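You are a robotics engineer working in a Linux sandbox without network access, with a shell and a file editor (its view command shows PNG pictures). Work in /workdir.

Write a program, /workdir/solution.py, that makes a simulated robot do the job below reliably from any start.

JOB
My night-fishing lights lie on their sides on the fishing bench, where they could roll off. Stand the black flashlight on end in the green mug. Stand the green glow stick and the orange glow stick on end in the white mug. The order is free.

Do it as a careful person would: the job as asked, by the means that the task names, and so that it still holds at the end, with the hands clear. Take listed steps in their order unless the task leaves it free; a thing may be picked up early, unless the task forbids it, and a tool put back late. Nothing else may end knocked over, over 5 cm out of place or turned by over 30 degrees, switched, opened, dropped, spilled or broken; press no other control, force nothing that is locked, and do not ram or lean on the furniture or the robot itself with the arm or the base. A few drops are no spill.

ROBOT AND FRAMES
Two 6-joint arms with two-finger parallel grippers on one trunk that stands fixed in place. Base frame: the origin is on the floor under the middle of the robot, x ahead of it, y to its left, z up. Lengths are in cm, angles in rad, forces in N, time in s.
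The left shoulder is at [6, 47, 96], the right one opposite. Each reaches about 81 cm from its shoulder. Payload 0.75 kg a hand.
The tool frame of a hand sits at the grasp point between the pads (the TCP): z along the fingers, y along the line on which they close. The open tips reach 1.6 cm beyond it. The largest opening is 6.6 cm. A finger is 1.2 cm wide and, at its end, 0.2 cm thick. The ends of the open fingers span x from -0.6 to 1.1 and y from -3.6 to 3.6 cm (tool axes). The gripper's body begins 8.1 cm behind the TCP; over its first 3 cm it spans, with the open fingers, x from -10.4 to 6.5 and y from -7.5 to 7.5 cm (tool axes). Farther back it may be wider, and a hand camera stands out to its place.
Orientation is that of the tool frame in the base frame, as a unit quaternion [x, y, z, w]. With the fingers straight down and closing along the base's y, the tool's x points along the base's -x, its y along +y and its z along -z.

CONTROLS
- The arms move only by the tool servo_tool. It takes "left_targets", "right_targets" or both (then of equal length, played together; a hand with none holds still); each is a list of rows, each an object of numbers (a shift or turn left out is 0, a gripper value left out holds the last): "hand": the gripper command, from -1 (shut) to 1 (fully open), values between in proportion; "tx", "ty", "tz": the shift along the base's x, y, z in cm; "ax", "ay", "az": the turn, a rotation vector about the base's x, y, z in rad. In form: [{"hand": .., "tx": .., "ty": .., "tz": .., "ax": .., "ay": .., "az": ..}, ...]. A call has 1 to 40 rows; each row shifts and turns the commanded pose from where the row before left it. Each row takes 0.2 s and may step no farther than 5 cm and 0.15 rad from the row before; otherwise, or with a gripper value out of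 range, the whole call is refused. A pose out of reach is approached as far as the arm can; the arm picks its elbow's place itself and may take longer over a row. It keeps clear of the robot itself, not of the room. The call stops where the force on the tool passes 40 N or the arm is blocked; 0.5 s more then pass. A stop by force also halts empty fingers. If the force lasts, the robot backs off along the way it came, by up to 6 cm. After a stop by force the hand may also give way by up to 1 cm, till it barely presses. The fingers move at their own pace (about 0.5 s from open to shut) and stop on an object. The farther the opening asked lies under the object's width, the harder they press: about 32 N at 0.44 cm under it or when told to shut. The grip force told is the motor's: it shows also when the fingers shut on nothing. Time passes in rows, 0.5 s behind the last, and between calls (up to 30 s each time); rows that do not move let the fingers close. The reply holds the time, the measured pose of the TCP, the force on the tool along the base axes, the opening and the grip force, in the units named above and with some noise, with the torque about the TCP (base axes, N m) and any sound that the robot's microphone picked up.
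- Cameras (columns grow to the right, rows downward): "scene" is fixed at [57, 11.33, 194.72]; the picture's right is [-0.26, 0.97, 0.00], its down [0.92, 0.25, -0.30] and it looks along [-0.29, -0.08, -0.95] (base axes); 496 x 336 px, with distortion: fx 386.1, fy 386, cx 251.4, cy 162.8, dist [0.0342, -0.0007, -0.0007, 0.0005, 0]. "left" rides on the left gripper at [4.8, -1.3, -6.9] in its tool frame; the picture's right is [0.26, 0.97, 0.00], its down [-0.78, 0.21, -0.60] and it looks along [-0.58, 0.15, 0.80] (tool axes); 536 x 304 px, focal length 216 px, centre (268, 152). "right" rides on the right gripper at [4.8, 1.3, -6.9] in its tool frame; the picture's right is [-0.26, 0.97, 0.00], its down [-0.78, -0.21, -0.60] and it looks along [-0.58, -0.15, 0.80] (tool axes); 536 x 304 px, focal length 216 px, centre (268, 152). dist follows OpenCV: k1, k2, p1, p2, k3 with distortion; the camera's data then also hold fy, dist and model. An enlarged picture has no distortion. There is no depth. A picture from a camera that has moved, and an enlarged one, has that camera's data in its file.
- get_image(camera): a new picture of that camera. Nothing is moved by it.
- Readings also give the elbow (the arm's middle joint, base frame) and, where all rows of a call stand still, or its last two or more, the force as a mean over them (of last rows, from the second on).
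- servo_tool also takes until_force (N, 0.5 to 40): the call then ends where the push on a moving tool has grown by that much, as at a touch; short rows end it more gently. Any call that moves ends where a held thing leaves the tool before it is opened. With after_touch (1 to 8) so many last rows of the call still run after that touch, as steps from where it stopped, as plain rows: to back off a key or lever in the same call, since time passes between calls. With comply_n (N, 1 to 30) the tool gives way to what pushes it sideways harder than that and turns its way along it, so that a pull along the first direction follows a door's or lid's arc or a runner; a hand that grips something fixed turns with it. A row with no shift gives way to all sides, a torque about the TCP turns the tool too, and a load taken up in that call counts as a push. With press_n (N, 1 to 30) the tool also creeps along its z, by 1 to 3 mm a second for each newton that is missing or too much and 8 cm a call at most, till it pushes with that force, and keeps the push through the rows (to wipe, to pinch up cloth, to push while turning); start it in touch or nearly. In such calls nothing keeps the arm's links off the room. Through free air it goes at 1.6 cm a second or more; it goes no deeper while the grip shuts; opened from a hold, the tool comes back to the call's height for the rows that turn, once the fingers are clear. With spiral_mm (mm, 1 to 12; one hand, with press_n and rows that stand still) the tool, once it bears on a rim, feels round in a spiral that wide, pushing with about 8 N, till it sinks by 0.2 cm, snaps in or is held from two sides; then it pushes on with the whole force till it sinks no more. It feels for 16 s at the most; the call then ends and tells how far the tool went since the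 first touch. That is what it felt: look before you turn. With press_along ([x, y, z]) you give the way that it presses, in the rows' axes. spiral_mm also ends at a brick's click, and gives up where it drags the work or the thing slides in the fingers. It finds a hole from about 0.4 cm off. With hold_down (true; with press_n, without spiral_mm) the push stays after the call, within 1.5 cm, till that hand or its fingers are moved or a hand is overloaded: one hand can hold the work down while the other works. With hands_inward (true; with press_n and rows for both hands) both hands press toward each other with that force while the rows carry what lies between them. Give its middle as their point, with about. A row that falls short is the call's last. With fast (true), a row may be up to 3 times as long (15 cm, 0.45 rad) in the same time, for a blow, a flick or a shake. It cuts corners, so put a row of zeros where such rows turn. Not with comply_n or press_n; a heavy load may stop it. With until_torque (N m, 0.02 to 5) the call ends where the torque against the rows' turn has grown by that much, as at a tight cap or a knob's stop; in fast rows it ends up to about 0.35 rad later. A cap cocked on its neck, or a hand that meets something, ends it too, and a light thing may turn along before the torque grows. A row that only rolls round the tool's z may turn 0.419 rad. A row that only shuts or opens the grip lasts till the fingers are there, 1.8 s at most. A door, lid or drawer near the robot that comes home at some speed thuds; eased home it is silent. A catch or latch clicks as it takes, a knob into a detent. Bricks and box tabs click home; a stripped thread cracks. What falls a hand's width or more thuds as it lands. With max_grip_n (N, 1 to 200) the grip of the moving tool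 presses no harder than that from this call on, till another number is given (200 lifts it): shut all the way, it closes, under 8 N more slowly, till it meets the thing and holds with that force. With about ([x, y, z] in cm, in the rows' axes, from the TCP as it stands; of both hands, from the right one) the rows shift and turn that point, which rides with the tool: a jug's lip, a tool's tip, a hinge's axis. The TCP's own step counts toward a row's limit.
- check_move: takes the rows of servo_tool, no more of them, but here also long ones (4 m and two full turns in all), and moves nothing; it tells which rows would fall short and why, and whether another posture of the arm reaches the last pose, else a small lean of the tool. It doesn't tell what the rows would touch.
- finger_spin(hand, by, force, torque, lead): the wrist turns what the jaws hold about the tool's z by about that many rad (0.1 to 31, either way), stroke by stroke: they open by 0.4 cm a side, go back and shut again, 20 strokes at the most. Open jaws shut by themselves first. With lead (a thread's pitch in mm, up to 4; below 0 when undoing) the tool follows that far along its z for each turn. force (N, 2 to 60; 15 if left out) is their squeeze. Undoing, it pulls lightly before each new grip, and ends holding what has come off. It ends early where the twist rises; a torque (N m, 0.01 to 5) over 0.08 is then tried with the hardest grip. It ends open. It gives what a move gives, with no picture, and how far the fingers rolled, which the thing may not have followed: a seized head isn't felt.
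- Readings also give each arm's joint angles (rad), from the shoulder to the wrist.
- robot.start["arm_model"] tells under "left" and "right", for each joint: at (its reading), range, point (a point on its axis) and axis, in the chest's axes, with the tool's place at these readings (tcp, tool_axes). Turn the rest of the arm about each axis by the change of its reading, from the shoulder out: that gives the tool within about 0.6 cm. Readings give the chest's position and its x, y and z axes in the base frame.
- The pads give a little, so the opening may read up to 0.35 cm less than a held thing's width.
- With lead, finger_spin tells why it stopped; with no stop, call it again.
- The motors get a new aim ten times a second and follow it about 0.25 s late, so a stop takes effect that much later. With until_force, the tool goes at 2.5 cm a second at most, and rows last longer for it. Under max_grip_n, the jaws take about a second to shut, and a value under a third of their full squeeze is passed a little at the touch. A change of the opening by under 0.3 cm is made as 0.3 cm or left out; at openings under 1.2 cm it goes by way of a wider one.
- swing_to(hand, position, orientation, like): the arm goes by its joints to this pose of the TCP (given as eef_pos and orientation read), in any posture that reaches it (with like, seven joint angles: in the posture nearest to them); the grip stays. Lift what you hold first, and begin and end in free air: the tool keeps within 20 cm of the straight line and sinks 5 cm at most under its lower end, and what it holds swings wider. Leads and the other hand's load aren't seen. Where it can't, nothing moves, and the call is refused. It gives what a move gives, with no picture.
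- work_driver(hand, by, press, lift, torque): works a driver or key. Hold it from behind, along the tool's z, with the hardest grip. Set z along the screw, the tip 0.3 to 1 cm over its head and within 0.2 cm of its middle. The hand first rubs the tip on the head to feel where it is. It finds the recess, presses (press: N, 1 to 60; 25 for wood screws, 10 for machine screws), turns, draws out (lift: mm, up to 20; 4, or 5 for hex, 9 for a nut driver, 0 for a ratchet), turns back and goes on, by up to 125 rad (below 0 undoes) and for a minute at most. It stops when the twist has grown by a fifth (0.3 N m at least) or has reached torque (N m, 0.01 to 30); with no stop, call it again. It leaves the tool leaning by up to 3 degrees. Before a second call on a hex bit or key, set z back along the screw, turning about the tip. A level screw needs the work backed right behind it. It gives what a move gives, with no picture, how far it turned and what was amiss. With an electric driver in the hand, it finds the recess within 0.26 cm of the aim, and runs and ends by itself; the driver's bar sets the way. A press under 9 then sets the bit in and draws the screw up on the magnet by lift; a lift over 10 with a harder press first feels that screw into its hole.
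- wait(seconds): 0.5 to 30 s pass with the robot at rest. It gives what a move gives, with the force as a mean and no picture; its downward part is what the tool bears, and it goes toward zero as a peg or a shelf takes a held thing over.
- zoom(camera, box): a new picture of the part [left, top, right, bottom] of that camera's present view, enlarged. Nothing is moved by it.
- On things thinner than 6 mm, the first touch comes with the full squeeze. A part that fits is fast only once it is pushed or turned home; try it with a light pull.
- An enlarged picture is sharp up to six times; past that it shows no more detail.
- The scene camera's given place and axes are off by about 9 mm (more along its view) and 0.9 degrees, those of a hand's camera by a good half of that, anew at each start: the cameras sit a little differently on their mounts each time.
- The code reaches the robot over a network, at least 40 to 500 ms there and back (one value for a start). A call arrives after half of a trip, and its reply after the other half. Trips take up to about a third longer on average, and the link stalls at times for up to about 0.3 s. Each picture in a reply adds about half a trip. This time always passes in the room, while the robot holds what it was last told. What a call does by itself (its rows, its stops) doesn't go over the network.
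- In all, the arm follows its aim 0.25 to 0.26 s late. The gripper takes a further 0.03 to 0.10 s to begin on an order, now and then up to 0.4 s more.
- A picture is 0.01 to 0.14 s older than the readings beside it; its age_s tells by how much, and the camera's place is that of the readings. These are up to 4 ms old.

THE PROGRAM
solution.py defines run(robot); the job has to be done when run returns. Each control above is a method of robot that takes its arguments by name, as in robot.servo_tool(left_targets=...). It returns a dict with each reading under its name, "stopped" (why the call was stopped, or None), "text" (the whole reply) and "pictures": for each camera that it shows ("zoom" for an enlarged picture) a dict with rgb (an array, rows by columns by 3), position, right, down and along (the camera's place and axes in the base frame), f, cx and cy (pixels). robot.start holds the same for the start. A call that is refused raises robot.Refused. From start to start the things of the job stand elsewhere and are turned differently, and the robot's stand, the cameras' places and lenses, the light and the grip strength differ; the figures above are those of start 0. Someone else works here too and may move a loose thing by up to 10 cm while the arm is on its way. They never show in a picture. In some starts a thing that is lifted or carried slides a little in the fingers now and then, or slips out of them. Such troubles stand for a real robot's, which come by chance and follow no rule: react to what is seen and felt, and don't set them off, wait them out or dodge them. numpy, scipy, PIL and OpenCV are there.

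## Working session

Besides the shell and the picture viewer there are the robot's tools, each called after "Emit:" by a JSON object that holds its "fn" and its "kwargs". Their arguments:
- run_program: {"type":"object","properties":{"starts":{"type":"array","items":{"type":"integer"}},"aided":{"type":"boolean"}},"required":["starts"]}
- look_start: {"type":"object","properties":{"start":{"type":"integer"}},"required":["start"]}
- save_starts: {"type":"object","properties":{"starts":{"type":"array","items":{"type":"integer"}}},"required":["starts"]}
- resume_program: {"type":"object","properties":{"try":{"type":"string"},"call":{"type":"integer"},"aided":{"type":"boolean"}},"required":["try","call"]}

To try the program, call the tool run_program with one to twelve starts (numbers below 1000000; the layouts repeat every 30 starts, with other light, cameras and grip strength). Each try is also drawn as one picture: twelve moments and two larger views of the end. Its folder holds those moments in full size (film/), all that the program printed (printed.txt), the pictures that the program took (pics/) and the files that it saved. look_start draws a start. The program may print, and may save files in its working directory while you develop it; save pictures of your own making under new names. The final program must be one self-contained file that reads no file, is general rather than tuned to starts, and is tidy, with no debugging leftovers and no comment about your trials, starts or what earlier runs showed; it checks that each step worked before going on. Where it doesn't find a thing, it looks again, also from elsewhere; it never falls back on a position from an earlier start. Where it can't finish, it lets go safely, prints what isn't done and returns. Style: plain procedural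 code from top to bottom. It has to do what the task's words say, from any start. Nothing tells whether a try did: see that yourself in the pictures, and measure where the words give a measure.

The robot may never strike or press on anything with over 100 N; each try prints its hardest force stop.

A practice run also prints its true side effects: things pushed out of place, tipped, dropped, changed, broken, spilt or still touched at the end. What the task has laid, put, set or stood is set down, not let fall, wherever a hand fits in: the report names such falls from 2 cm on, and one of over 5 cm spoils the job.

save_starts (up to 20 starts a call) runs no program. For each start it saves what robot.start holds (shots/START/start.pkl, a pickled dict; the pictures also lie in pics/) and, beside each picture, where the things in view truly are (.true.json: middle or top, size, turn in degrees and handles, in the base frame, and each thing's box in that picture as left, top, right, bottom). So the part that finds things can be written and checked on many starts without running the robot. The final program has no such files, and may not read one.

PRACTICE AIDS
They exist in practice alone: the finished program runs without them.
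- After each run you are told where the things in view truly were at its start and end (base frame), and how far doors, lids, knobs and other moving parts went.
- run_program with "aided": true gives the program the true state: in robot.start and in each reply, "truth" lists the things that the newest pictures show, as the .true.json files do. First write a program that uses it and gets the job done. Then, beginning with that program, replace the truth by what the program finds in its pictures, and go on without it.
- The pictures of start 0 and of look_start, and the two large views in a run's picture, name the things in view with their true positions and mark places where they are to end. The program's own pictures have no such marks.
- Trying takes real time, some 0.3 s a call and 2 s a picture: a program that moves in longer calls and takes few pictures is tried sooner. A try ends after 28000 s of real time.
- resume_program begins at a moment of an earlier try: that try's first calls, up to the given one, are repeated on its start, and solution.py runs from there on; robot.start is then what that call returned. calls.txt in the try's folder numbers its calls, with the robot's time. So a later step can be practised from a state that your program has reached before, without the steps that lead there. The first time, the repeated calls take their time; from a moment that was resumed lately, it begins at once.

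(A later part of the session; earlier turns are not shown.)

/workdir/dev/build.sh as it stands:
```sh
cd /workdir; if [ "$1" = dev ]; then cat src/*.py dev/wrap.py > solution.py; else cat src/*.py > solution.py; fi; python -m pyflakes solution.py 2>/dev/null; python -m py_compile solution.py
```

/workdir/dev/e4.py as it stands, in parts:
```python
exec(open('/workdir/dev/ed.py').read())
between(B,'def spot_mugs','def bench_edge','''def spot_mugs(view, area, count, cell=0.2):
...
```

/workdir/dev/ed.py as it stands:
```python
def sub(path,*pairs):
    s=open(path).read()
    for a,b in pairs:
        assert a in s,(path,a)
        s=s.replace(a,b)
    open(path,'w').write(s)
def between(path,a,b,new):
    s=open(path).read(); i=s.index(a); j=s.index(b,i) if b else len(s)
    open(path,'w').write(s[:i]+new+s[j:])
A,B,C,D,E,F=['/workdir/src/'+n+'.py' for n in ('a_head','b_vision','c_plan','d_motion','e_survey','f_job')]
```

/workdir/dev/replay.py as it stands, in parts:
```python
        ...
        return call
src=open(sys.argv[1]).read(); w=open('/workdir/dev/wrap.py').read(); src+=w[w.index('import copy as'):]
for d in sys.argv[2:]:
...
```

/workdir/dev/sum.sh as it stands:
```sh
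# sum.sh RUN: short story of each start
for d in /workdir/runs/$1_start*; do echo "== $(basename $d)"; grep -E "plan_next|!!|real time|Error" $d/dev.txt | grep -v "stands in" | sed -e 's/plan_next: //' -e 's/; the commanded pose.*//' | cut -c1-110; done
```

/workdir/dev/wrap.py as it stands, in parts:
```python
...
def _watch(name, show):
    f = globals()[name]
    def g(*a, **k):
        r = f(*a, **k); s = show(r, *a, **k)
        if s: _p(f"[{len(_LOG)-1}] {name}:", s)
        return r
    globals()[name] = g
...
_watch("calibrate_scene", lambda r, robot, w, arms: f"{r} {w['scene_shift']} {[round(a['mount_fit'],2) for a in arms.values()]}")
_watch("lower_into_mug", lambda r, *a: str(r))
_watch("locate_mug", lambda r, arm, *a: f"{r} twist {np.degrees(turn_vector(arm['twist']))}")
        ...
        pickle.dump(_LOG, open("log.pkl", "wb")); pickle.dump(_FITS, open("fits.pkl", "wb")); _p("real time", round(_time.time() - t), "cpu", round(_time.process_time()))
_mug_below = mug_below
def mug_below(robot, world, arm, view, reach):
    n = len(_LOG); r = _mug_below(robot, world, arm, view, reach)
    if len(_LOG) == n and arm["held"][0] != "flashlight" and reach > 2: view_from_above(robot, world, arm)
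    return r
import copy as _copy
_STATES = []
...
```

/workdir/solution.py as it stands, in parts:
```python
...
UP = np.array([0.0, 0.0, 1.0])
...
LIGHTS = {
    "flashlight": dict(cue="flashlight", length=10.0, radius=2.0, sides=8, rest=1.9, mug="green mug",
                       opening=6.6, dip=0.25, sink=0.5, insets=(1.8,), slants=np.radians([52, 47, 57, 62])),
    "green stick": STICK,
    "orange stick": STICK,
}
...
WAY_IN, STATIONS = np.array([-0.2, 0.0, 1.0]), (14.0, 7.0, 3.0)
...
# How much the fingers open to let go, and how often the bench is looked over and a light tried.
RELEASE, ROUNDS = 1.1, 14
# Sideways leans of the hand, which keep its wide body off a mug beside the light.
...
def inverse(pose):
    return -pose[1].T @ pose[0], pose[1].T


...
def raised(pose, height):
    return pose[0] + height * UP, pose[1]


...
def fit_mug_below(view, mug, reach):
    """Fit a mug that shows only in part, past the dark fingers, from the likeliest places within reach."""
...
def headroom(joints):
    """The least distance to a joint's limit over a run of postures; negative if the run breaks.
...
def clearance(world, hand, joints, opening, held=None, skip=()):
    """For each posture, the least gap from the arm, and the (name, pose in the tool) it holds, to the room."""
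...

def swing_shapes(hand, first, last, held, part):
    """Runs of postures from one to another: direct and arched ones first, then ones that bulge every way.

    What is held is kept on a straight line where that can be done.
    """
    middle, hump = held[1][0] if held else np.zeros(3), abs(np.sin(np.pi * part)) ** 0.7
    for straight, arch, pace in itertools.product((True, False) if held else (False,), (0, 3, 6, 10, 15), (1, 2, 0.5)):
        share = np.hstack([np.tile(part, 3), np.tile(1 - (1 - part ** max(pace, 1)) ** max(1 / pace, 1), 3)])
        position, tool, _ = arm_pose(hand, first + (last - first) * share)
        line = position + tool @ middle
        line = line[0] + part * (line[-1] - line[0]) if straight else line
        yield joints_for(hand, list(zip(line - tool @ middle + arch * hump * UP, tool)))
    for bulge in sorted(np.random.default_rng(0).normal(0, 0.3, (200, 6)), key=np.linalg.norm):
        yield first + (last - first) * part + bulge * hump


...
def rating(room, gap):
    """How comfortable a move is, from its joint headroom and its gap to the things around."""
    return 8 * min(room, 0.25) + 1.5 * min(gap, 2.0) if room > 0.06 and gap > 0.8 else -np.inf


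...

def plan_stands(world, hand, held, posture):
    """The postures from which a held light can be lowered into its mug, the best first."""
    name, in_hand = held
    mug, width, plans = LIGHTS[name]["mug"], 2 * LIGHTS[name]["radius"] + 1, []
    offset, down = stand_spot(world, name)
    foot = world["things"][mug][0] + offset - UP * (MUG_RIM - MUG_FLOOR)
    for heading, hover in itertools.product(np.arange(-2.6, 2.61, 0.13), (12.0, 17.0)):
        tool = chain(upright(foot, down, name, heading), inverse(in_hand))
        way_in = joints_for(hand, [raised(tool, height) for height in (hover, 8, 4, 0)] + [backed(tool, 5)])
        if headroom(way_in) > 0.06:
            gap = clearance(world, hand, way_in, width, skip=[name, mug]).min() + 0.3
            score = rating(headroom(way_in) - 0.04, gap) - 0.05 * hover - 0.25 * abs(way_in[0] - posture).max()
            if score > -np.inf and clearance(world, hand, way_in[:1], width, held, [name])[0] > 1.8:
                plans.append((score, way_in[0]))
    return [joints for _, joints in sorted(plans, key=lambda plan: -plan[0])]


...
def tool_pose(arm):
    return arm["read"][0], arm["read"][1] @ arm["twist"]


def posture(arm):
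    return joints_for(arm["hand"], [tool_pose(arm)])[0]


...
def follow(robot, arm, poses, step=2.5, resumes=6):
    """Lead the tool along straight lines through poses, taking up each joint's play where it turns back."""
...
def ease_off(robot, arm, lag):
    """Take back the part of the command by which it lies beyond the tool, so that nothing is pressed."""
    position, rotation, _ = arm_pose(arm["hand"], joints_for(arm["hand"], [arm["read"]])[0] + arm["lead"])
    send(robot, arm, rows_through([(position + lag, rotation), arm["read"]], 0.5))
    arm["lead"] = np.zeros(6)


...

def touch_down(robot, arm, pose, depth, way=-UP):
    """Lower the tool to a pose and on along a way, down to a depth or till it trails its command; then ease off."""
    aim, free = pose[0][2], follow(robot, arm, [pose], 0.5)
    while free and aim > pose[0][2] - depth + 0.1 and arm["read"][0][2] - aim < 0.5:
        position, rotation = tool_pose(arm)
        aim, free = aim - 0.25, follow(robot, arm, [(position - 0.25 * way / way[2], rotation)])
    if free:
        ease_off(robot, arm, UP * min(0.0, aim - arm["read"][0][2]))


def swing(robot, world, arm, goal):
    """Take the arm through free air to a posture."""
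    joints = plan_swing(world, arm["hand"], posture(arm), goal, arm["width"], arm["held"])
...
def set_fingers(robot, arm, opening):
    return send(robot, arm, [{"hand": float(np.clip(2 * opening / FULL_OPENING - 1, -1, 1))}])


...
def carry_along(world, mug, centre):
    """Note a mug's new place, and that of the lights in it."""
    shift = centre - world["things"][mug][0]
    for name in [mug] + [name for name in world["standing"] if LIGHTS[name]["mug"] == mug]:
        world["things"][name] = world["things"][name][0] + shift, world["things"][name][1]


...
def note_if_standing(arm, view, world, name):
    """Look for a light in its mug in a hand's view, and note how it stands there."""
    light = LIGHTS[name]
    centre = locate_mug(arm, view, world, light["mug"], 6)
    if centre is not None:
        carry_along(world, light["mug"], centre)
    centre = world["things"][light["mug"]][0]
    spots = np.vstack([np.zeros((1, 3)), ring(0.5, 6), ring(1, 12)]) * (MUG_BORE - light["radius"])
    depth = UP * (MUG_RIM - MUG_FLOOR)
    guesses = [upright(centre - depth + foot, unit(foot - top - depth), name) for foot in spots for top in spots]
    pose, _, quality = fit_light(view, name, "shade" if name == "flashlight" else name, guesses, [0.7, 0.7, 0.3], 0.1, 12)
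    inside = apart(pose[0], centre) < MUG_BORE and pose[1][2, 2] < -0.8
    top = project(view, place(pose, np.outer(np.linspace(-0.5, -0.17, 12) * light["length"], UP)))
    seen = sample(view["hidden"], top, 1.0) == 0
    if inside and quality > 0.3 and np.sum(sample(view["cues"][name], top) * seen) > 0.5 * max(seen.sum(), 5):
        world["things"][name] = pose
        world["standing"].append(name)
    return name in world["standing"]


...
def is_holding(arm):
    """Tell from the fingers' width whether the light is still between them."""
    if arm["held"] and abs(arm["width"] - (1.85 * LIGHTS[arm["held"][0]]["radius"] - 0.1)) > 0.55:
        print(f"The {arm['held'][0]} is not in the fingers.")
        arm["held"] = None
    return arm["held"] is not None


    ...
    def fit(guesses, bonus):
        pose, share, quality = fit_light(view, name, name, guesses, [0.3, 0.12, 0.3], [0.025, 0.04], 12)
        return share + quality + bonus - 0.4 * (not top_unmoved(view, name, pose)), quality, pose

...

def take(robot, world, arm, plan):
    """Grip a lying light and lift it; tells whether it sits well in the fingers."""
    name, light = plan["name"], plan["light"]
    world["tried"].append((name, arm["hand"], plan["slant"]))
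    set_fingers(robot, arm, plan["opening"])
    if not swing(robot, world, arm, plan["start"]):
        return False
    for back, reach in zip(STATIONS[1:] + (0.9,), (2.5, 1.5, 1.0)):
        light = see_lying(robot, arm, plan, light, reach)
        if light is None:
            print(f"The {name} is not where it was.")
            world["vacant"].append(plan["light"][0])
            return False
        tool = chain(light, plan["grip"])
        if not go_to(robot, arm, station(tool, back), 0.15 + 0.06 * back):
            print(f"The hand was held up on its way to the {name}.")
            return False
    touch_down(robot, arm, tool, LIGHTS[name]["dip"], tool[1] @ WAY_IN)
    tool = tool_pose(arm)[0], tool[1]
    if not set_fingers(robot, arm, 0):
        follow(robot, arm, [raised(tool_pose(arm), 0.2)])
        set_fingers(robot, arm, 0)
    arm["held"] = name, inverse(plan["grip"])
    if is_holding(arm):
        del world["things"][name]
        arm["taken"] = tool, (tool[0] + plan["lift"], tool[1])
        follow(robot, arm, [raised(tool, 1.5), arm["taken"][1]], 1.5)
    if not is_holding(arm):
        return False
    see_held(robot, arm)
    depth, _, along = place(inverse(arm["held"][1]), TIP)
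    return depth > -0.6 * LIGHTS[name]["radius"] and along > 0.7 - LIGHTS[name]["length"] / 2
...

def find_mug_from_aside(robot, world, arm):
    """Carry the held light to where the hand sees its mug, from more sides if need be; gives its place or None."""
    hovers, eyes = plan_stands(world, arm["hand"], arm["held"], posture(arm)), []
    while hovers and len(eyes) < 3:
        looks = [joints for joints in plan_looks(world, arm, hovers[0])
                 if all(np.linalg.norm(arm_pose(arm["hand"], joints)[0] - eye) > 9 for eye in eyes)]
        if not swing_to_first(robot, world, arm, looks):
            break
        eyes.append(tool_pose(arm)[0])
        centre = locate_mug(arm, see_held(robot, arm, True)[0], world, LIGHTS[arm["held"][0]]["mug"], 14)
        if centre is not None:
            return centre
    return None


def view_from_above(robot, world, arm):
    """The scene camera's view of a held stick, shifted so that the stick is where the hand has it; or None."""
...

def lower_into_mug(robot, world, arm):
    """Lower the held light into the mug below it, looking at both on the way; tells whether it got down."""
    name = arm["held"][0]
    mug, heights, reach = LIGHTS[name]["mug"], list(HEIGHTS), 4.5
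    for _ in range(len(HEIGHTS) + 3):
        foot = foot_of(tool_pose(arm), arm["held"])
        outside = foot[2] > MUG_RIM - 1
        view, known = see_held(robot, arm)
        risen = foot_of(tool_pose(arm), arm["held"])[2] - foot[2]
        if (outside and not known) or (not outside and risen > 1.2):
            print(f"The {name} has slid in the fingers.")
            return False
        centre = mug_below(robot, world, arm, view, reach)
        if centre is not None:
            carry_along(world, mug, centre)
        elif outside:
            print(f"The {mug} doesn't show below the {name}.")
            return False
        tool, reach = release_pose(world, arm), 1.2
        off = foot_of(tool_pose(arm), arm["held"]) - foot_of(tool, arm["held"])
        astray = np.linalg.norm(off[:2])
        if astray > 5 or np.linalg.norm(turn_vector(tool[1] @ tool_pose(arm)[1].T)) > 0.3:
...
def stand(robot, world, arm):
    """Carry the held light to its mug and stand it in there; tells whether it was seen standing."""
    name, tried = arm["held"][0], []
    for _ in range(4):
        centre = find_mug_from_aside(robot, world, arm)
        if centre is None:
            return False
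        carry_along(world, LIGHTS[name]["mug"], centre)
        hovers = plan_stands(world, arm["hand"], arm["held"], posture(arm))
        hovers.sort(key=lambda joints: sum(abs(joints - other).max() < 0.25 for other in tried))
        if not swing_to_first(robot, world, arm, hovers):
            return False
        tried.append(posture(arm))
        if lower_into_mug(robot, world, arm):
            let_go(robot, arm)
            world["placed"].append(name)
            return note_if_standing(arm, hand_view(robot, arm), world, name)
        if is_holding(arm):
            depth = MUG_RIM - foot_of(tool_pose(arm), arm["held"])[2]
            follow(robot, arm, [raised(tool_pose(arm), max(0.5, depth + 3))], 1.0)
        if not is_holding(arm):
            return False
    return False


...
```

```bash
cd /workdir && cat > dev/e16.py <<'EOF'
exec(open('/workdir/dev/ed.py').read())
sub(A,("RELEASE, ROUNDS = 1.1, 14","RELEASE, ROUNDS = 1.1, 24"))
sub(C,("def plan_stands(world, hand, held, posture):","def plan_stands(world, hand, held, posture, margin=0.04):"),
 ("""        if headroom(way_in) > 0.06:
            gap = clearance(world, hand, way_in, width, skip=[name, mug]).min() + 0.3
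            score = rating(headroom(way_in) - 0.04, gap) -""","""        if headroom(way_in) - margin > 0.06:
            gap = clearance(world, hand, way_in, width, skip=[name, mug]).min() + 0.3
            score = rating(headroom(way_in) - margin, gap) -"""))
between(D,"def touch_down","def swing",'''def touch_down(robot, arm, pose, depth, way=-UP):
    """Lower the tool to a pose and on along a way, down to a depth or till it trails its command; then ease off."""
    aim, free, least_lag = pose[0][2], follow(robot, arm, [pose], 0.5), 0.1
    while free and aim > pose[0][2] - depth + 0.1 and arm["read"][0][2] - aim < least_lag + 0.4:
        position, rotation = tool_pose(arm)
        least_lag = min(least_lag, position[2] - aim)
        aim, free = aim - 0.25, follow(robot, arm, [(position - 0.25 * way / way[2], rotation)])
    if free:
        ease_off(robot, arm, UP * min(0.0, aim - arm["read"][0][2]))


''')
sub(F,("""def take(robot, world, arm, plan):""",'''def grasp(robot, arm, name, tool):
    """Feel down to a grip with the fingers close beside the light, and shut them; higher if they catch on the bench."""
    width = 2 * LIGHTS[name]["radius"]
    opening = min(arm["width"], width + RELEASE)
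    set_fingers(robot, arm, opening)
    touch_down(robot, arm, tool, LIGHTS[name]["dip"], tool[1] @ WAY_IN)
    for _ in range(3):
        if set_fingers(robot, arm, 0) and arm["width"] < width + 0.2:
            return
        set_fingers(robot, arm, opening)
        follow(robot, arm, [raised(tool_pose(arm), 0.3)])
    set_fingers(robot, arm, 0)


def take(robot, world, arm, plan):'''),
("""    touch_down(robot, arm, tool, LIGHTS[name]["dip"], tool[1] @ WAY_IN)
    tool = tool_pose(arm)[0], tool[1]
    if not set_fingers(robot, arm, 0):
        follow(robot, arm, [raised(tool_pose(arm), 0.2)])
        set_fingers(robot, arm, 0)
    arm["held"] = name, inverse(plan["grip"])
""","""    grasp(robot, arm, name, tool)
    tool, arm["held"] = (tool_pose(arm)[0], tool[1]), (name, inverse(plan["grip"]))
"""),
("""def find_mug_from_aside(robot, world, arm):""",'''def find_hovers(world, arm):
    """The postures from which the held light can go into its mug; at a pinch, ones nearer to the joints' limits."""
    return (plan_stands(world, arm["hand"], arm["held"], posture(arm))
            or plan_stands(world, arm["hand"], arm["held"], posture(arm), -0.04))


def find_mug_from_aside(robot, world, arm):'''),
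("""    hovers, eyes = plan_stands(world, arm["hand"], arm["held"], posture(arm)), []""","""    hovers, eyes = find_hovers(world, arm), []"""),
("""        if centre is None:
            return False
        carry_along(world, LIGHTS[name]["mug"], centre)
        hovers = plan_stands(world, arm["hand"], arm["held"], posture(arm))
        hovers.sort(key=lambda joints: sum(abs(joints - other).max() < 0.25 for other in tried))
""","""        if centre is not None:
            carry_along(world, LIGHTS[name]["mug"], centre)
        elif len(tried) > 1 or not is_holding(arm):
            return False
        hovers = find_hovers(world, arm)
        hovers.sort(key=lambda joints: sum(abs(joints - other).max() < 0.25 for other in tried))
"""),
("""        centre = mug_below(robot, world, arm, view, reach)
""","""        centre = mug_below(robot, world, arm, view, reach, outside)
"""))
between(F,"def mug_below","def lower_into_mug",'''def mug_below(robot, world, arm, view, reach, outside):
    """Find the mug under the held light; gives its place or None.

    The fingers that hold a stick hide most of the mug from the hand, so the view from above is tried first.
    """
    name = arm["held"][0]
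    mug, fits = world["things"][LIGHTS[name]["mug"]], []
    above = view_from_above(robot, world, arm) if outside and name != "flashlight" else None
    for source in ([above] if above else []) + [view]:
        fits.append(fit_mug_below(source, mug, reach))
        if fits[-1][1] > 0.15 and fits[-1][2] > 0.55:
            return fits[-1][0][0]
    pose, share, quality = max(fits, key=lambda fit: fit[1])
    return pose[0] if share > 0.12 and quality > 0.45 else None


''')
between('/workdir/dev/wrap.py',"_mug_below = mug_below","import copy","")
sub('/workdir/dev/wrap.py',('_watch("lower_into_mug"','_watch("mug_below", lambda r, *a: str(r))\n_watch("lower_into_mug"'))
EOF
python dev/e16.py && sh dev/build.sh dev && cp solution.py dev/sol_016.py && cat dev/t_above.py
```

```text
"""scene-camera fallback against truth and the hand's own fit"""
import sys; exec(open('/workdir/dev/load.py').read()); ims=[]
for d in sorted(glob.glob(f'/workdir/runs/{sys.argv[1]}')):
    L=pickle.load(open(d+'/log.pkl','rb')); S=pickle.load(open(d+'/states.pkl','rb'))
    base=[make_view(l[2]['pictures']['scene']) for l in L[1:8] if l[0]=='get_image'][0]
    for s in S:
        if s['fn']!='view_from_above': continue
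        i,arm=s['i'],s['arm']; W=dict(things=s['things'],scene_shift=s['shift'],view=base); name=arm['held'][0]
        keep={}; f0=fit_light
        def fit_light(v,*a): r=f0(v,*a); keep.update(r=r,px=project(v,place(r[0],light_corners(name))),v=v); return r
        v=view_from_above(Replay(L,i),W,arm); fit_light=f0
        light=chain(tool_pose(arm),arm['held'][1]); T=L[i-1][2]['truth']+L[i][2].get('truth',[])
        t=min([t for t in T if t['name']=='glow stick'],key=lambda t:np.linalg.norm(t['centre']-light[0]))
        ms=[np.array(t['centre'])-1.87*level(np.radians(t['yaw'])) for t in T if t['name']=='mug']; mug=W['things']['white mug']
        tm=min(ms,key=lambda c:apart(c,mug[0])); ax=np.array(t['centre']); 
        im=keep['v']['rgb'].copy(); cv2.polylines(im,[cv2.convexHull((keep['px']*8).astype(np.int32))],True,(0,0,255),1,cv2.LINE_AA,3); txt=f"{d[-6:]}:{i} {keep['r'][1]:.2f}"
        if v is not None:
            pose,sh,q=fit_mug_below(v,mug,4.5); e=((ax-tm)-(light[0]-pose[0]))[:2]
            cv2.drawContours(im,cv2.findContours(v['hidden'],cv2.RETR_LIST,cv2.CHAIN_APPROX_NONE)[0],-1,(0,120,255),1); drawhull(im,v,pose,mug_corners()); txt+=f' mug {sh:.2f}/{q:.2f} err {e[0]:.1f},{e[1]:.1f}'
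        print(txt,'h',round(light[0][2]-95.7,1)); im=im[:,80:416].copy(); cv2.putText(im,txt.replace('0.','.'),(3,14),0,.42,(255,255,255),3); cv2.putText(im,txt.replace('0.','.'),(3,14),0,.42,(0,0,0),1); ims.append(im)
a=int(sys.argv[2]) if len(sys.argv)>2 else 0
tile(ims[a:a+15],5)
```

Emit:
{"fn": "run_program", "kwargs": {"starts": [28,29,26,20,0,1], "aided": true}}

```text
start 28: the program ran to its end; ended at 201 s after 143 calls; force stops 0; side effects: none; picture: runs/016_start28/film.png
truly, at the start (base frame, cm): flashlight middle [39.4, -36.1, 90.0], turned -89.0 degrees; mug middle [52.4, -21.6, 92.7], turned -100.0 degrees; glow stick middle [43.7, -21.9, 88.7], turned 82.0 degrees; mug middle [50.9, 5.8, 92.7], turned 42.0 degrees; glow stick middle [53.6, 18.1, 88.7], turned -27.0 degrees; aerator switch middle [49.4, 37.5, 98.5], turned to -0.0 degrees (shut 0.0, open 50.0); minnow pail middle [63.1, 37.0, 96.0], turned -90.0 degrees; morel mushroom middle [47.3, -41.8, 89.3], turned 164.0 degrees; ice maker start button middle [62.1, -21.0, 94.0], slid to -0.0 (shut 0.0, open 0.4); morel mushroom middle [47.2, -46.9, 89.3], turned 172.0 degrees; morel mushroom middle [58.2, -37.1, 89.3], turned -176.0 degrees
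truly, at the end (base frame, cm): flashlight middle [52.7, -20.4, 93.7], turned 98.0 degrees; mug middle [52.4, -21.6, 92.7], turned -100.0 degrees; glow stick middle [48.6, 4.8, 95.7], turned -39.0 degrees; mug middle [50.9, 5.8, 92.7], turned 42.0 degrees; glow stick middle [50.6, 4.7, 95.7], turned -108.0 degrees; aerator switch middle [49.4, 37.5, 98.5], turned to -0.0 degrees (shut 0.0, open 50.0); morel mushroom middle [47.2, -46.9, 89.3], turned 172.0 degrees; morel mushroom middle [47.3, -41.8, 89.3], turned 164.0 degrees; minnow pail middle [63.1, 37.0, 96.0], turned -90.0 degrees; morel mushroom middle [58.2, -46.9, 89.3], turned 172.0 degrees; morel mushroom middle [58.3, -42.2, 89.3], turned -163.0 degrees; morel mushroom middle [58.2, -37.1, 89.3], turned -176.0 degrees; dehydrator door middle [57.0, -75.4, 103.2], turned to 0.0 degrees (shut 0.0, open 120.0)
truly, parts that move: aerator switch turns from 0 (shut) to 50 (open) degrees: -0 at the start, -0 to -0 on the way, -0 at the end; ice maker start button slides from 0 (shut) to 4 (open) mm: -0 at the start, -0 to -0 on the way, -0 at the end; dehydrator door turns from 0 (shut) to 120 (open) degrees: 0 at the start, 0 to 0 on the way, 0 at the end; ice maker lid turns from 0 (shut) to 100 (open) degrees: -0 at the start, -0 to -0 on the way, -0 at the end; scale hook slides from 0 (shut) to 35 (open) mm: -0 at the start, -0 to -0 on the way, -0 at the end
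The flashlight stands in the green mug.
The green stick stands in the white mug.
The orange stick stands in the white mug.

start 29: the program ran to its end; ended at 249 s after 166 calls; force stops 0; side effects: none; picture: runs/016_start29/film.png
truly, at the start (base frame, cm): flashlight middle [44.5, -38.2, 90.0], turned -150.0 degrees; mug middle [54.1, -25.2, 92.7], turned 67.0 degrees; glow stick middle [56.0, -10.9, 88.7], turned 13.0 degrees; mug middle [46.3, 2.3, 92.7], turned -78.0 degrees; glow stick middle [48.9, 16.3, 88.7], turned 126.0 degrees; aerator switch middle [54.4, 32.5, 98.5], turned to -0.0 degrees (shut 0.0, open 50.0); minnow pail middle [68.1, 32.0, 96.0], turned -90.0 degrees; ice maker start button middle [67.1, -26.0, 94.0], slid to -0.0 (shut 0.0, open 0.4)
truly, at the end (base frame, cm): flashlight middle [53.0, -26.7, 93.7], turned 90.0 degrees; mug middle [54.1, -25.1, 92.7], turned 66.0 degrees; glow stick middle [43.9, 3.9, 95.7], turned 28.0 degrees; mug middle [46.3, 2.3, 92.7], turned -78.0 degrees; glow stick middle [47.4, 4.3, 95.7], turned -68.0 degrees; aerator switch middle [54.4, 32.5, 98.5], turned to -0.0 degrees (shut 0.0, open 50.0); morel mushroom middle [52.3, -46.8, 89.3], turned 164.0 degrees; morel mushroom middle [52.2, -51.9, 89.3], turned 172.0 degrees; morel mushroom middle [63.3, -47.2, 89.3], turned -163.0 degrees; morel mushroom middle [63.3, -51.9, 89.3], turned 172.0 degrees; morel mushroom middle [63.3, -42.1, 89.3], turned -176.0 degrees; minnow pail middle [68.1, 32.0, 96.0], turned -90.0 degrees
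truly, parts that move: aerator switch turns from 0 (shut) to 50 (open) degrees: -0 at the start, -0 to -0 on the way, -0 at the end; ice maker start button slides from 0 (shut) to 4 (open) mm: -0 at the start, -0 to -0 on the way, -0 at the end; ice maker lid turns from 0 (shut) to 100 (open) degrees: -0 at the start, -0 to -0 on the way, -0 at the end; camp cabinet top drawer slides from 0 (shut) to 392 (open) mm: 0 at the start, 0 to 0 on the way, 0 at the end; scale hook slides from 0 (shut) to 35 (open) mm: -0 at the start, -0 to -0 on the way, -0 at the end; dehydrator door turns from 0 (shut) to 120 (open) degrees: 0 at the start, 0 to 0 on the way, 0 at the end; camp cabinet third drawer slides from 0 (shut) to 392 (open) mm: 0 at the start, 0 to 0 on the way, 0 at the end
   STOPPED 76 stopped in row 11 (right hand): the held thing left the tool; the commanded pose is now the measured one
The green stick is not in the fingers.
The flashlight stands in the green mug.
The green stick stands in the white mug.
The orange stick stands in the white mug.

start 26: the program ran to its end; ended at 295 s after 191 calls; force stops 0; side effects: none; picture: runs/016_start26/film.png
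truly, at the start (base frame, cm): flashlight middle [49.1, -36.9, 90.0], turned -79.0 degrees; mug middle [49.9, -25.2, 92.7], turned -175.0 degrees; glow stick middle [37.5, -14.1, 88.7], turned 82.0 degrees; mug middle [44.3, 6.5, 92.7], turned 1.0 degrees; glow stick middle [43.9, 18.8, 88.7], turned 86.0 degrees; aerator switch middle [49.4, 32.5, 98.5], turned to -0.0 degrees (shut 0.0, open 50.0); minnow pail middle [63.1, 32.0, 96.0], turned -90.0 degrees; ice maker start button middle [62.1, -26.0, 94.0], slid to -0.0 (shut 0.0, open 0.4); morel mushroom middle [47.3, -46.8, 89.3], turned 164.0 degrees; morel mushroom middle [47.2, -51.9, 89.3], turned 172.0 degrees
truly, at the end (base frame, cm): flashlight middle [51.6, -24.8, 93.7], turned -164.0 degrees; mug middle [50.0, -25.1, 92.7], turned -175.0 degrees; glow stick middle [44.1, 5.8, 95.7], turned 111.0 degrees; mug middle [44.3, 6.5, 92.7], turned 1.0 degrees; glow stick middle [43.4, 7.4, 95.1], turned 13.0 degrees; aerator switch middle [49.4, 32.5, 98.5], turned to -0.0 degrees (shut 0.0, open 50.0); morel mushroom middle [47.3, -46.8, 89.3], turned 164.0 degrees; morel mushroom middle [47.2, -51.9, 89.3], turned 172.0 degrees; morel mushroom middle [58.3, -47.2, 89.3], turned -163.0 degrees; morel mushroom middle [58.2, -42.1, 89.3], turned -176.0 degrees; morel mushroom middle [58.2, -51.9, 89.3], turned 172.0 degrees; minnow pail middle [63.1, 32.0, 96.0], turned -90.0 degrees; ice maker start button middle [62.1, -26.0, 94.0], slid to -0.0 (shut 0.0, open 0.4)
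truly, parts that move: aerator switch turns from 0 (shut) to 50 (open) degrees: -0 at the start, -0 to -0 on the way, -0 at the end; ice maker start button slides from 0 (shut) to 4 (open) mm: -0 at the start, -0 to -0 on the way, -0 at the end; dehydrator door turns from 0 (shut) to 120 (open) degrees: 0 at the start, 0 to 0 on the way, 0 at the end; ice maker lid turns from 0 (shut) to 100 (open) degrees: -0 at the start, -0 to -0 on the way, -0 at the end; camp cabinet third drawer slides from 0 (shut) to 392 (open) mm: 0 at the start, 0 to 0 on the way, 0 at the end; scale hook slides from 0 (shut) to 35 (open) mm: -0 at the start, -0 to -0 on the way, -0 at the end
The flashlight is not where it was.
   STOPPED 41 stopped in row 9 (right hand): the held thing left the tool; the commanded pose is now the measured one
The flashlight is not in the fingers.
The flashlight stands in the green mug.
The green stick stands in the white mug.
The orange stick stands in the white mug.

start 20: the program ran to its end; ended at 268 s after 185 calls; force stops 0; side effects: none; picture: runs/016_start20/film.png
truly, at the start (base frame, cm): flashlight middle [37.9, -22.6, 90.0], turned 90.0 degrees; mug middle [47.7, -8.2, 92.7], turned -72.0 degrees; glow stick middle [37.2, -9.0, 88.7], turned 91.0 degrees; mug middle [48.1, 7.3, 92.7], turned -130.0 degrees; glow stick middle [45.9, 23.5, 88.7], turned 136.0 degrees; morel mushroom middle [47.3, -36.8, 89.3], turned 164.0 degrees; ice maker start button middle [62.1, -16.0, 94.0], slid to -0.0 (shut 0.0, open 0.4); aerator switch middle [49.4, 42.5, 98.5], turned to -0.0 degrees (shut 0.0, open 50.0); morel mushroom middle [47.2, -41.9, 89.3], turned 172.0 degrees
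truly, at the end (base frame, cm): flashlight middle [47.6, -6.9, 93.7], turned 130.0 degrees; mug middle [47.7, -8.2, 92.7], turned -72.0 degrees; glow stick middle [47.6, 9.2, 95.7], turned 164.0 degrees; mug middle [48.1, 7.3, 92.7], turned -130.0 degrees; glow stick middle [50.7, 8.7, 95.7], turned -118.0 degrees; aerator switch middle [49.4, 42.5, 98.5], turned to -0.0 degrees (shut 0.0, open 50.0); morel mushroom middle [47.2, -41.9, 89.3], turned 172.0 degrees; morel mushroom middle [47.3, -36.8, 89.3], turned 164.0 degrees; minnow pail middle [63.1, 42.0, 96.0], turned -90.0 degrees; dehydrator door middle [57.0, -70.4, 103.2], turned to 0.0 degrees (shut 0.0, open 120.0); morel mushroom middle [58.2, -41.9, 89.3], turned 172.0 degrees; morel mushroom middle [58.3, -37.2, 89.3], turned -163.0 degrees
truly, parts that move: ice maker start button slides from 0 (shut) to 4 (open) mm: -0 at the start, -0 to -0 on the way, -0 at the end; aerator switch turns from 0 (shut) to 50 (open) degrees: -0 at the start, -0 to -0 on the way, -0 at the end; dehydrator door turns from 0 (shut) to 120 (open) degrees: 0 at the start, 0 to 0 on the way, 0 at the end; ice maker lid turns from 0 (shut) to 100 (open) degrees: -0 at the start, -0 to -0 on the way, -0 at the end; camp cabinet third drawer slides from 0 (shut) to 392 (open) mm: 0 at the start, 0 to 0 on the way, 0 at the end; dehydrator dial turns from 0 (shut) to 160 (open) degrees: 0 at the start, 0 to 0 on the way, 0 at the end
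   STOPPED 75 stopped in row 6 (left hand): the held thing left the tool; the commanded pose is now the measured one
The green stick is not in the fingers.
The flashlight is not where it was.
The flashlight stands in the green mug.
The green stick stands in the white mug.
The orange stick stands in the white mug.

start 0: the program ran to its end; ended at 237 s after 159 calls; force stops 0; side effects: none; picture: runs/016_start0/film.png
truly, at the start (base frame, cm): flashlight middle [39.4, -29.0, 90.0], turned 99.0 degrees; mug middle [51.1, -28.0, 92.7], turned -100.0 degrees; glow stick middle [46.9, -14.5, 88.7], turned -133.0 degrees; mug middle [46.5, 4.5, 92.7], turned 171.0 degrees; glow stick middle [40.2, 16.4, 88.7], turned 165.0 degrees; aerator switch middle [49.4, 32.5, 98.5], turned to -0.0 degrees (shut 0.0, open 50.0); minnow pail middle [63.1, 32.0, 96.0], turned -90.0 degrees; ice maker start button middle [62.1, -26.0, 94.0], slid to -0.0 (shut 0.0, open 0.4); morel mushroom middle [47.3, -46.8, 89.3], turned 164.0 degrees; ice maker lid middle [72.7, -19.8, 109.4], turned to -0.0 degrees (shut 0.0, open 100.0)
truly, at the end (base frame, cm): flashlight middle [51.3, -26.2, 93.7], turned 94.0 degrees; mug middle [51.1, -28.0, 92.7], turned -100.0 degrees; glow stick middle [46.8, 4.0, 95.7], turned -52.0 degrees; mug middle [46.5, 4.5, 92.7], turned 171.0 degrees; glow stick middle [50.6, 5.2, 95.7], turned 52.0 degrees; aerator switch middle [49.4, 32.5, 98.5], turned to -0.0 degrees (shut 0.0, open 50.0); morel mushroom middle [47.3, -46.8, 89.3], turned 164.0 degrees; morel mushroom middle [47.2, -51.9, 89.3], turned 172.0 degrees; minnow pail middle [63.1, 32.0, 96.0], turned -90.0 degrees; morel mushroom middle [58.3, -47.2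, 89.3], turned -163.0 degrees; morel mushroom middle [58.2, -42.1, 89.3], turned -176.0 degrees; morel mushroom middle [58.2, -51.9, 89.3], turned 172.0 degrees; ice maker start button middle [62.1, -26.0, 94.0], slid to -0.0 (shut 0.0, open 0.4)
truly, parts that move: aerator switch turns from 0 (shut) to 50 (open) degrees: -0 at the start, -0 to -0 on the way, -0 at the end; ice maker start button slides from 0 (shut) to 4 (open) mm: -0 at the start, -0 to -0 on the way, -0 at the end; ice maker lid turns from 0 (shut) to 100 (open) degrees: -0 at the start, -0 to -0 on the way, -0 at the end; dehydrator door turns from 0 (shut) to 120 (open) degrees: 0 at the start, 0 to 0 on the way, 0 at the end; camp cabinet third drawer slides from 0 (shut) to 392 (open) mm: 0 at the start, 0 to 0 on the way, 0 at the end; camp cabinet top drawer slides from 0 (shut) to 392 (open) mm: 0 at the start, 0 to 0 on the way, 0 at the end
The flashlight stands in the green mug.
The green stick stands in the white mug.
The orange stick stands in the white mug.

start 1: the program ran to its end; ended at 351 s after 222 calls; force stops 0; side effects: none; picture: runs/016_start1/film.png
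truly, at the start (base frame, cm): flashlight middle [35.5, -33.2, 90.0], turned 13.0 degrees; mug middle [41.0, -22.4, 92.7], turned -11.0 degrees; glow stick middle [43.3, -10.7, 88.7], turned 24.0 degrees; mug middle [42.1, 8.9, 92.7], turned -163.0 degrees; glow stick middle [40.6, 24.9, 88.7], turned 121.0 degrees; aerator switch middle [44.4, 37.5, 98.5], turned to -0.0 degrees (shut 0.0, open 50.0); minnow pail middle [58.1, 37.0, 96.0], turned -90.0 degrees; ice maker start button middle [57.1, -21.0, 94.0], slid to -0.0 (shut 0.0, open 0.4); ice maker lid middle [67.7, -14.8, 109.4], turned to -0.0 degrees (shut 0.0, open 100.0); morel mushroom middle [42.3, -41.8, 89.3], turned 164.0 degrees; morel mushroom middle [53.2, -37.1, 89.3], turned -176.0 degrees; morel mushroom middle [42.2, -46.9, 89.3], turned 172.0 degrees; ice maker middle [68.0, -14.8, 98.2], turned -90.0 degrees; morel mushroom middle [53.3, -42.2, 89.3], turned -163.0 degrees
truly, at the end (base frame, cm): flashlight middle [39.2, -22.4, 93.7], turned 179.0 degrees; mug middle [40.7, -22.4, 92.7], turned -10.0 degrees; glow stick middle [42.0, 9.1, 95.7], turned 102.0 degrees; mug middle [42.1, 8.9, 92.7], turned -163.0 degrees; glow stick middle [44.9, 9.0, 95.7], turned -148.0 degrees; aerator switch middle [44.4, 37.5, 98.5], turned to -0.0 degrees (shut 0.0, open 50.0); morel mushroom middle [42.2, -46.9, 89.3], turned 172.0 degrees; morel mushroom middle [42.3, -41.8, 89.3], turned 164.0 degrees; minnow pail middle [58.1, 37.0, 96.0], turned -90.0 degrees; morel mushroom middle [53.2, -46.9, 89.3], turned 172.0 degrees; morel mushroom middle [53.3, -42.2, 89.3], turned -163.0 degrees; morel mushroom middle [53.2, -37.1, 89.3], turned -176.0 degrees; dehydrator door middle [52.0, -75.4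, 103.2], turned to 0.0 degrees (shut 0.0, open 120.0); ice maker start button middle [57.1, -21.0, 94.0], slid to -0.0 (shut 0.0, open 0.4)
truly, parts that move: aerator switch turns from 0 (shut) to 50 (open) degrees: -0 at the start, -0 to -0 on the way, -0 at the end; ice maker start button slides from 0 (shut) to 4 (open) mm: -0 at the start, -0 to -0 on the way, -0 at the end; ice maker lid turns from 0 (shut) to 100 (open) degrees: -0 at the start, -0 to -0 on the way, -0 at the end; dehydrator door turns from 0 (shut) to 120 (open) degrees: 0 at the start, 0 to 0 on the way, 0 at the end; camp cabinet top drawer slides from 0 (shut) to 392 (open) mm: 0 at the start, 0 to 0 on the way, 0 at the end; scale hook slides from 0 (shut) to 35 (open) mm: -0 at the start, -0 to -0 on the way, -0 at the end; camp cabinet third drawer slides from 0 (shut) to 392 (open) mm: 0 at the start, 0 to 0 on the way, 0 at the end
   STOPPED 69 stopped in row 5 (left hand): the held thing left the tool; the commanded pose is now the measured one
The orange stick is not in the fingers.
The flashlight stands in the green mug.
The green stick stands in the white mug.
The orange stick stands in the white mug.
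```

```bash
cd /workdir && sh dev/sum.sh 016 && for d in runs/016_start*; do echo $d; grep -E "lower_into_mug|mug_below: None|locate_mug: None|note_if" $d/dev.txt | cut -c1-60 | tr '\n' ';'; echo; done; python dev/t_above.py '016*'
```

```text
== 016_start0
[12] flashlight right direct True slant 52 inset 1.8 y [0. 1. 0.] score 5.0
[59] orange stick left direct True slant 60 inset 3.0 y [0. 1. 0.] score 5.0
[111] green stick right direct True slant 67 inset 3.0 y [0.18 0.98 0.  ] score 4.2
real time 461 cpu 27
== 016_start1
[11] flashlight right direct True slant 52 inset 1.8 y [0.18 0.98 0.  ] score 4.7
[53] orange stick left direct True slant 67 inset 3.0 y [-0.18  0.98  0.  ] score 4.1
!!    STOPPED 69 stopped in row 5 (left hand): the held thing left the tool
!! The orange stick is not in the fingers.
[79] orange stick left direct True slant 60 inset 3.0 y [0. 1. 0.] score 5.0
[126] green stick right direct True slant 60 inset 3.0 y [0.35 0.94 0.  ] score 3.0
[167] green stick right direct True slant 67 inset 3.0 y [0. 1. 0.] score 4.7
real time 689 cpu 37
== 016_start20
[11] orange stick left direct True slant 67 inset 3.0 y [0. 1. 0.] score 4.7
[58] green stick left direct True slant 67 inset 3.0 y [-0.18  0.98  0.  ] score 4.1
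!!    STOPPED 75 stopped in row 6 (left hand): the held thing left the tool
!! The green stick is not in the fingers.
[83] green stick left direct True slant 60 inset 3.0 y [-0.18  0.98  0.  ] score 4.3
[130] flashlight right direct True slant 52 inset 1.8 y [0. 1. 0.] score 5.0
!! The flashlight is not where it was.
[142] flashlight right direct True slant 57 inset 1.8 y [0. 1. 0.] score 4.7
real time 532 cpu 33
== 016_start26
[11] flashlight right direct True slant 57 inset 1.8 y [0. 1. 0.] score 4.7
!! The flashlight is not where it was.
[26] flashlight right direct True slant 52 inset 1.8 y [0. 1. 0.] score 5.0
!!    STOPPED 41 stopped in row 9 (right hand): the held thing left the tool
!! The flashlight is not in the fingers.
[48] flashlight right direct True slant 62 inset 1.8 y [0. 1. 0.] score 4.5
[94] green stick right direct True slant 67 inset 3.0 y [0.18 0.98 0.  ] score 4.2
[142] orange stick left direct True slant 74 inset 3.0 y [-0.18  0.98  0.  ] score 3.4
real time 555 cpu 33
== 016_start28
[12] orange stick left direct True slant 60 inset 3.0 y [0. 1. 0.] score 5.0
[56] flashlight right direct True slant 52 inset 1.8 y [-0.18  0.98  0.  ] score 4.7
[98] green stick right direct True slant 60 inset 3.0 y [0. 1. 0.] score 5.0
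real time 410 cpu 23
== 016_start29
[11] orange stick left direct True slant 60 inset 3.0 y [0. 1. 0.] score 5.0
[60] green stick right direct True slant 60 inset 3.0 y [0. 1. 0.] score 5.0
!!    STOPPED 76 stopped in row 11 (right hand): the held thing left the tool
!! The green stick is not in the fingers.
[82] flashlight right direct True slant 52 inset 1.8 y [-0.18  0.98  0.  ] score 4.7
[122] green stick right direct True slant 67 inset 3.0 y [0. 1. 0.] score 4.7
real time 495 cpu 29
runs/016_start0
[44] lower_into_mug: True;[48] note_if_standing: True;[58] note_if_standing: True;[92] mug_below: None;[97] lower_into_mug: True;[101] locate_mug: None twist [-1.3  -1.06 -1.28];[101] note_if_standing: True;[110] note_if_standing: True;[139] mug_below: None;[146] lower_into_mug: True;[150] note_if_standing: True;[158] note_if_standing: True;
runs/016_start1
[39] lower_into_mug: True;[43] note_if_standing: True;[52] note_if_standing: True;[107] mug_below: None;[115] lower_into_mug: True;[119] note_if_standing: True;[166] note_if_standing: True;[209] lower_into_mug: True;[213] note_if_standing: True;[221] note_if_standing: True;
runs/016_start20
[32] locate_mug: None twist [0. 0. 0.];[43] mug_below: None;[47] lower_into_mug: True;[51] note_if_standing: True;[114] mug_below: None;[121] lower_into_mug: True;[125] note_if_standing: True;[177] lower_into_mug: True;[181] note_if_standing: True;
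runs/016_start26
[80] lower_into_mug: True;[84] note_if_standing: True;[93] note_if_standing: True;[128] lower_into_mug: True;[132] note_if_standing: True;[141] note_if_standing: True;[178] lower_into_mug: True;[182] note_if_standing: True;[190] note_if_standing: True;
runs/016_start28
[45] lower_into_mug: True;[49] note_if_standing: True;[88] lower_into_mug: True;[92] note_if_standing: True;[135] lower_into_mug: True;[139] note_if_standing: True;
runs/016_start29
[29] locate_mug: None twist [0. 0. 0.];[31] locate_mug: None twist [0. 0. 0.];[48] lower_into_mug: True;[52] note_if_standing: True;[109] lower_into_mug: True;[113] note_if_standing: True;[156] lower_into_mug: True;[160] note_if_standing: True;
start0:84 0.78 mug 0.41/0.60 err -0.2,0.1 h 10.3
start0:89 0.50 mug 0.40/0.60 err -0.0,0.1 h 9.0
start0:133 0.65 mug 0.53/0.69 err -0.0,0.0 h 11.9
start0:137 0.72 mug 0.52/0.69 err -0.0,0.1 h 10.6
start1:102 0.61 mug 0.27/0.42 err 0.4,-0.7 h 10.8
start1:105 0.59 mug 0.27/0.43 err 0.2,-0.7 h 9.9
start1:191 0.43 mug 0.53/0.57 err 1.4,-0.8 h 16.6
start1:194 0.72 mug 0.41/0.53 err -0.0,-0.1 h 16.7
start1:199 0.63 mug 0.42/0.53 err 0.2,-0.1 h 10.6
tart20:37 0.47 mug 0.27/0.80 err 0.1,0.2 h 11.8
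tart20:40 0.47 mug 0.25/0.70 err 0.2,0.0 h 10.0
tart20:105 0.75 mug 0.53/0.85 err 0.2,0.1 h 17.9
tart20:110 0.70 mug 0.56/0.87 err 0.2,0.0 h 10.3
tart26:116 0.85 mug 0.40/0.86 err 0.1,0.2 h 11.8
tart26:120 0.77 mug 0.33/0.83 err -0.0,0.3 h 9.9
tart26:164 0.59 mug 0.55/0.76 err 0.3,0.4 h 16.9
tart26:168 0.67 mug 0.53/0.71 err 0.6,0.2 h 10.0
tart28:35 0.59 mug 0.21/0.60 err 0.4,0.4 h 12.2
tart28:38 0.59 mug 0.41/0.77 err 0.2,0.2 h 10.3
tart28:119 0.79 mug 0.59/0.74 err 0.2,0.3 h 16.8
tart28:123 0.61 mug 0.52/0.69 err 0.1,0.2 h 10.9
tart29:36 0.67 mug 0.23/0.48 err 0.0,0.1 h 11.6
tart29:40 0.71 mug 0.23/0.48 err -0.0,0.0 h 10.3
tart29:146 0.53 mug 0.29/0.37 err -0.1,-0.1 h 16.5
tart29:149 0.62 mug 0.25/0.31 err -0.2,-0.1 h 9.9
```

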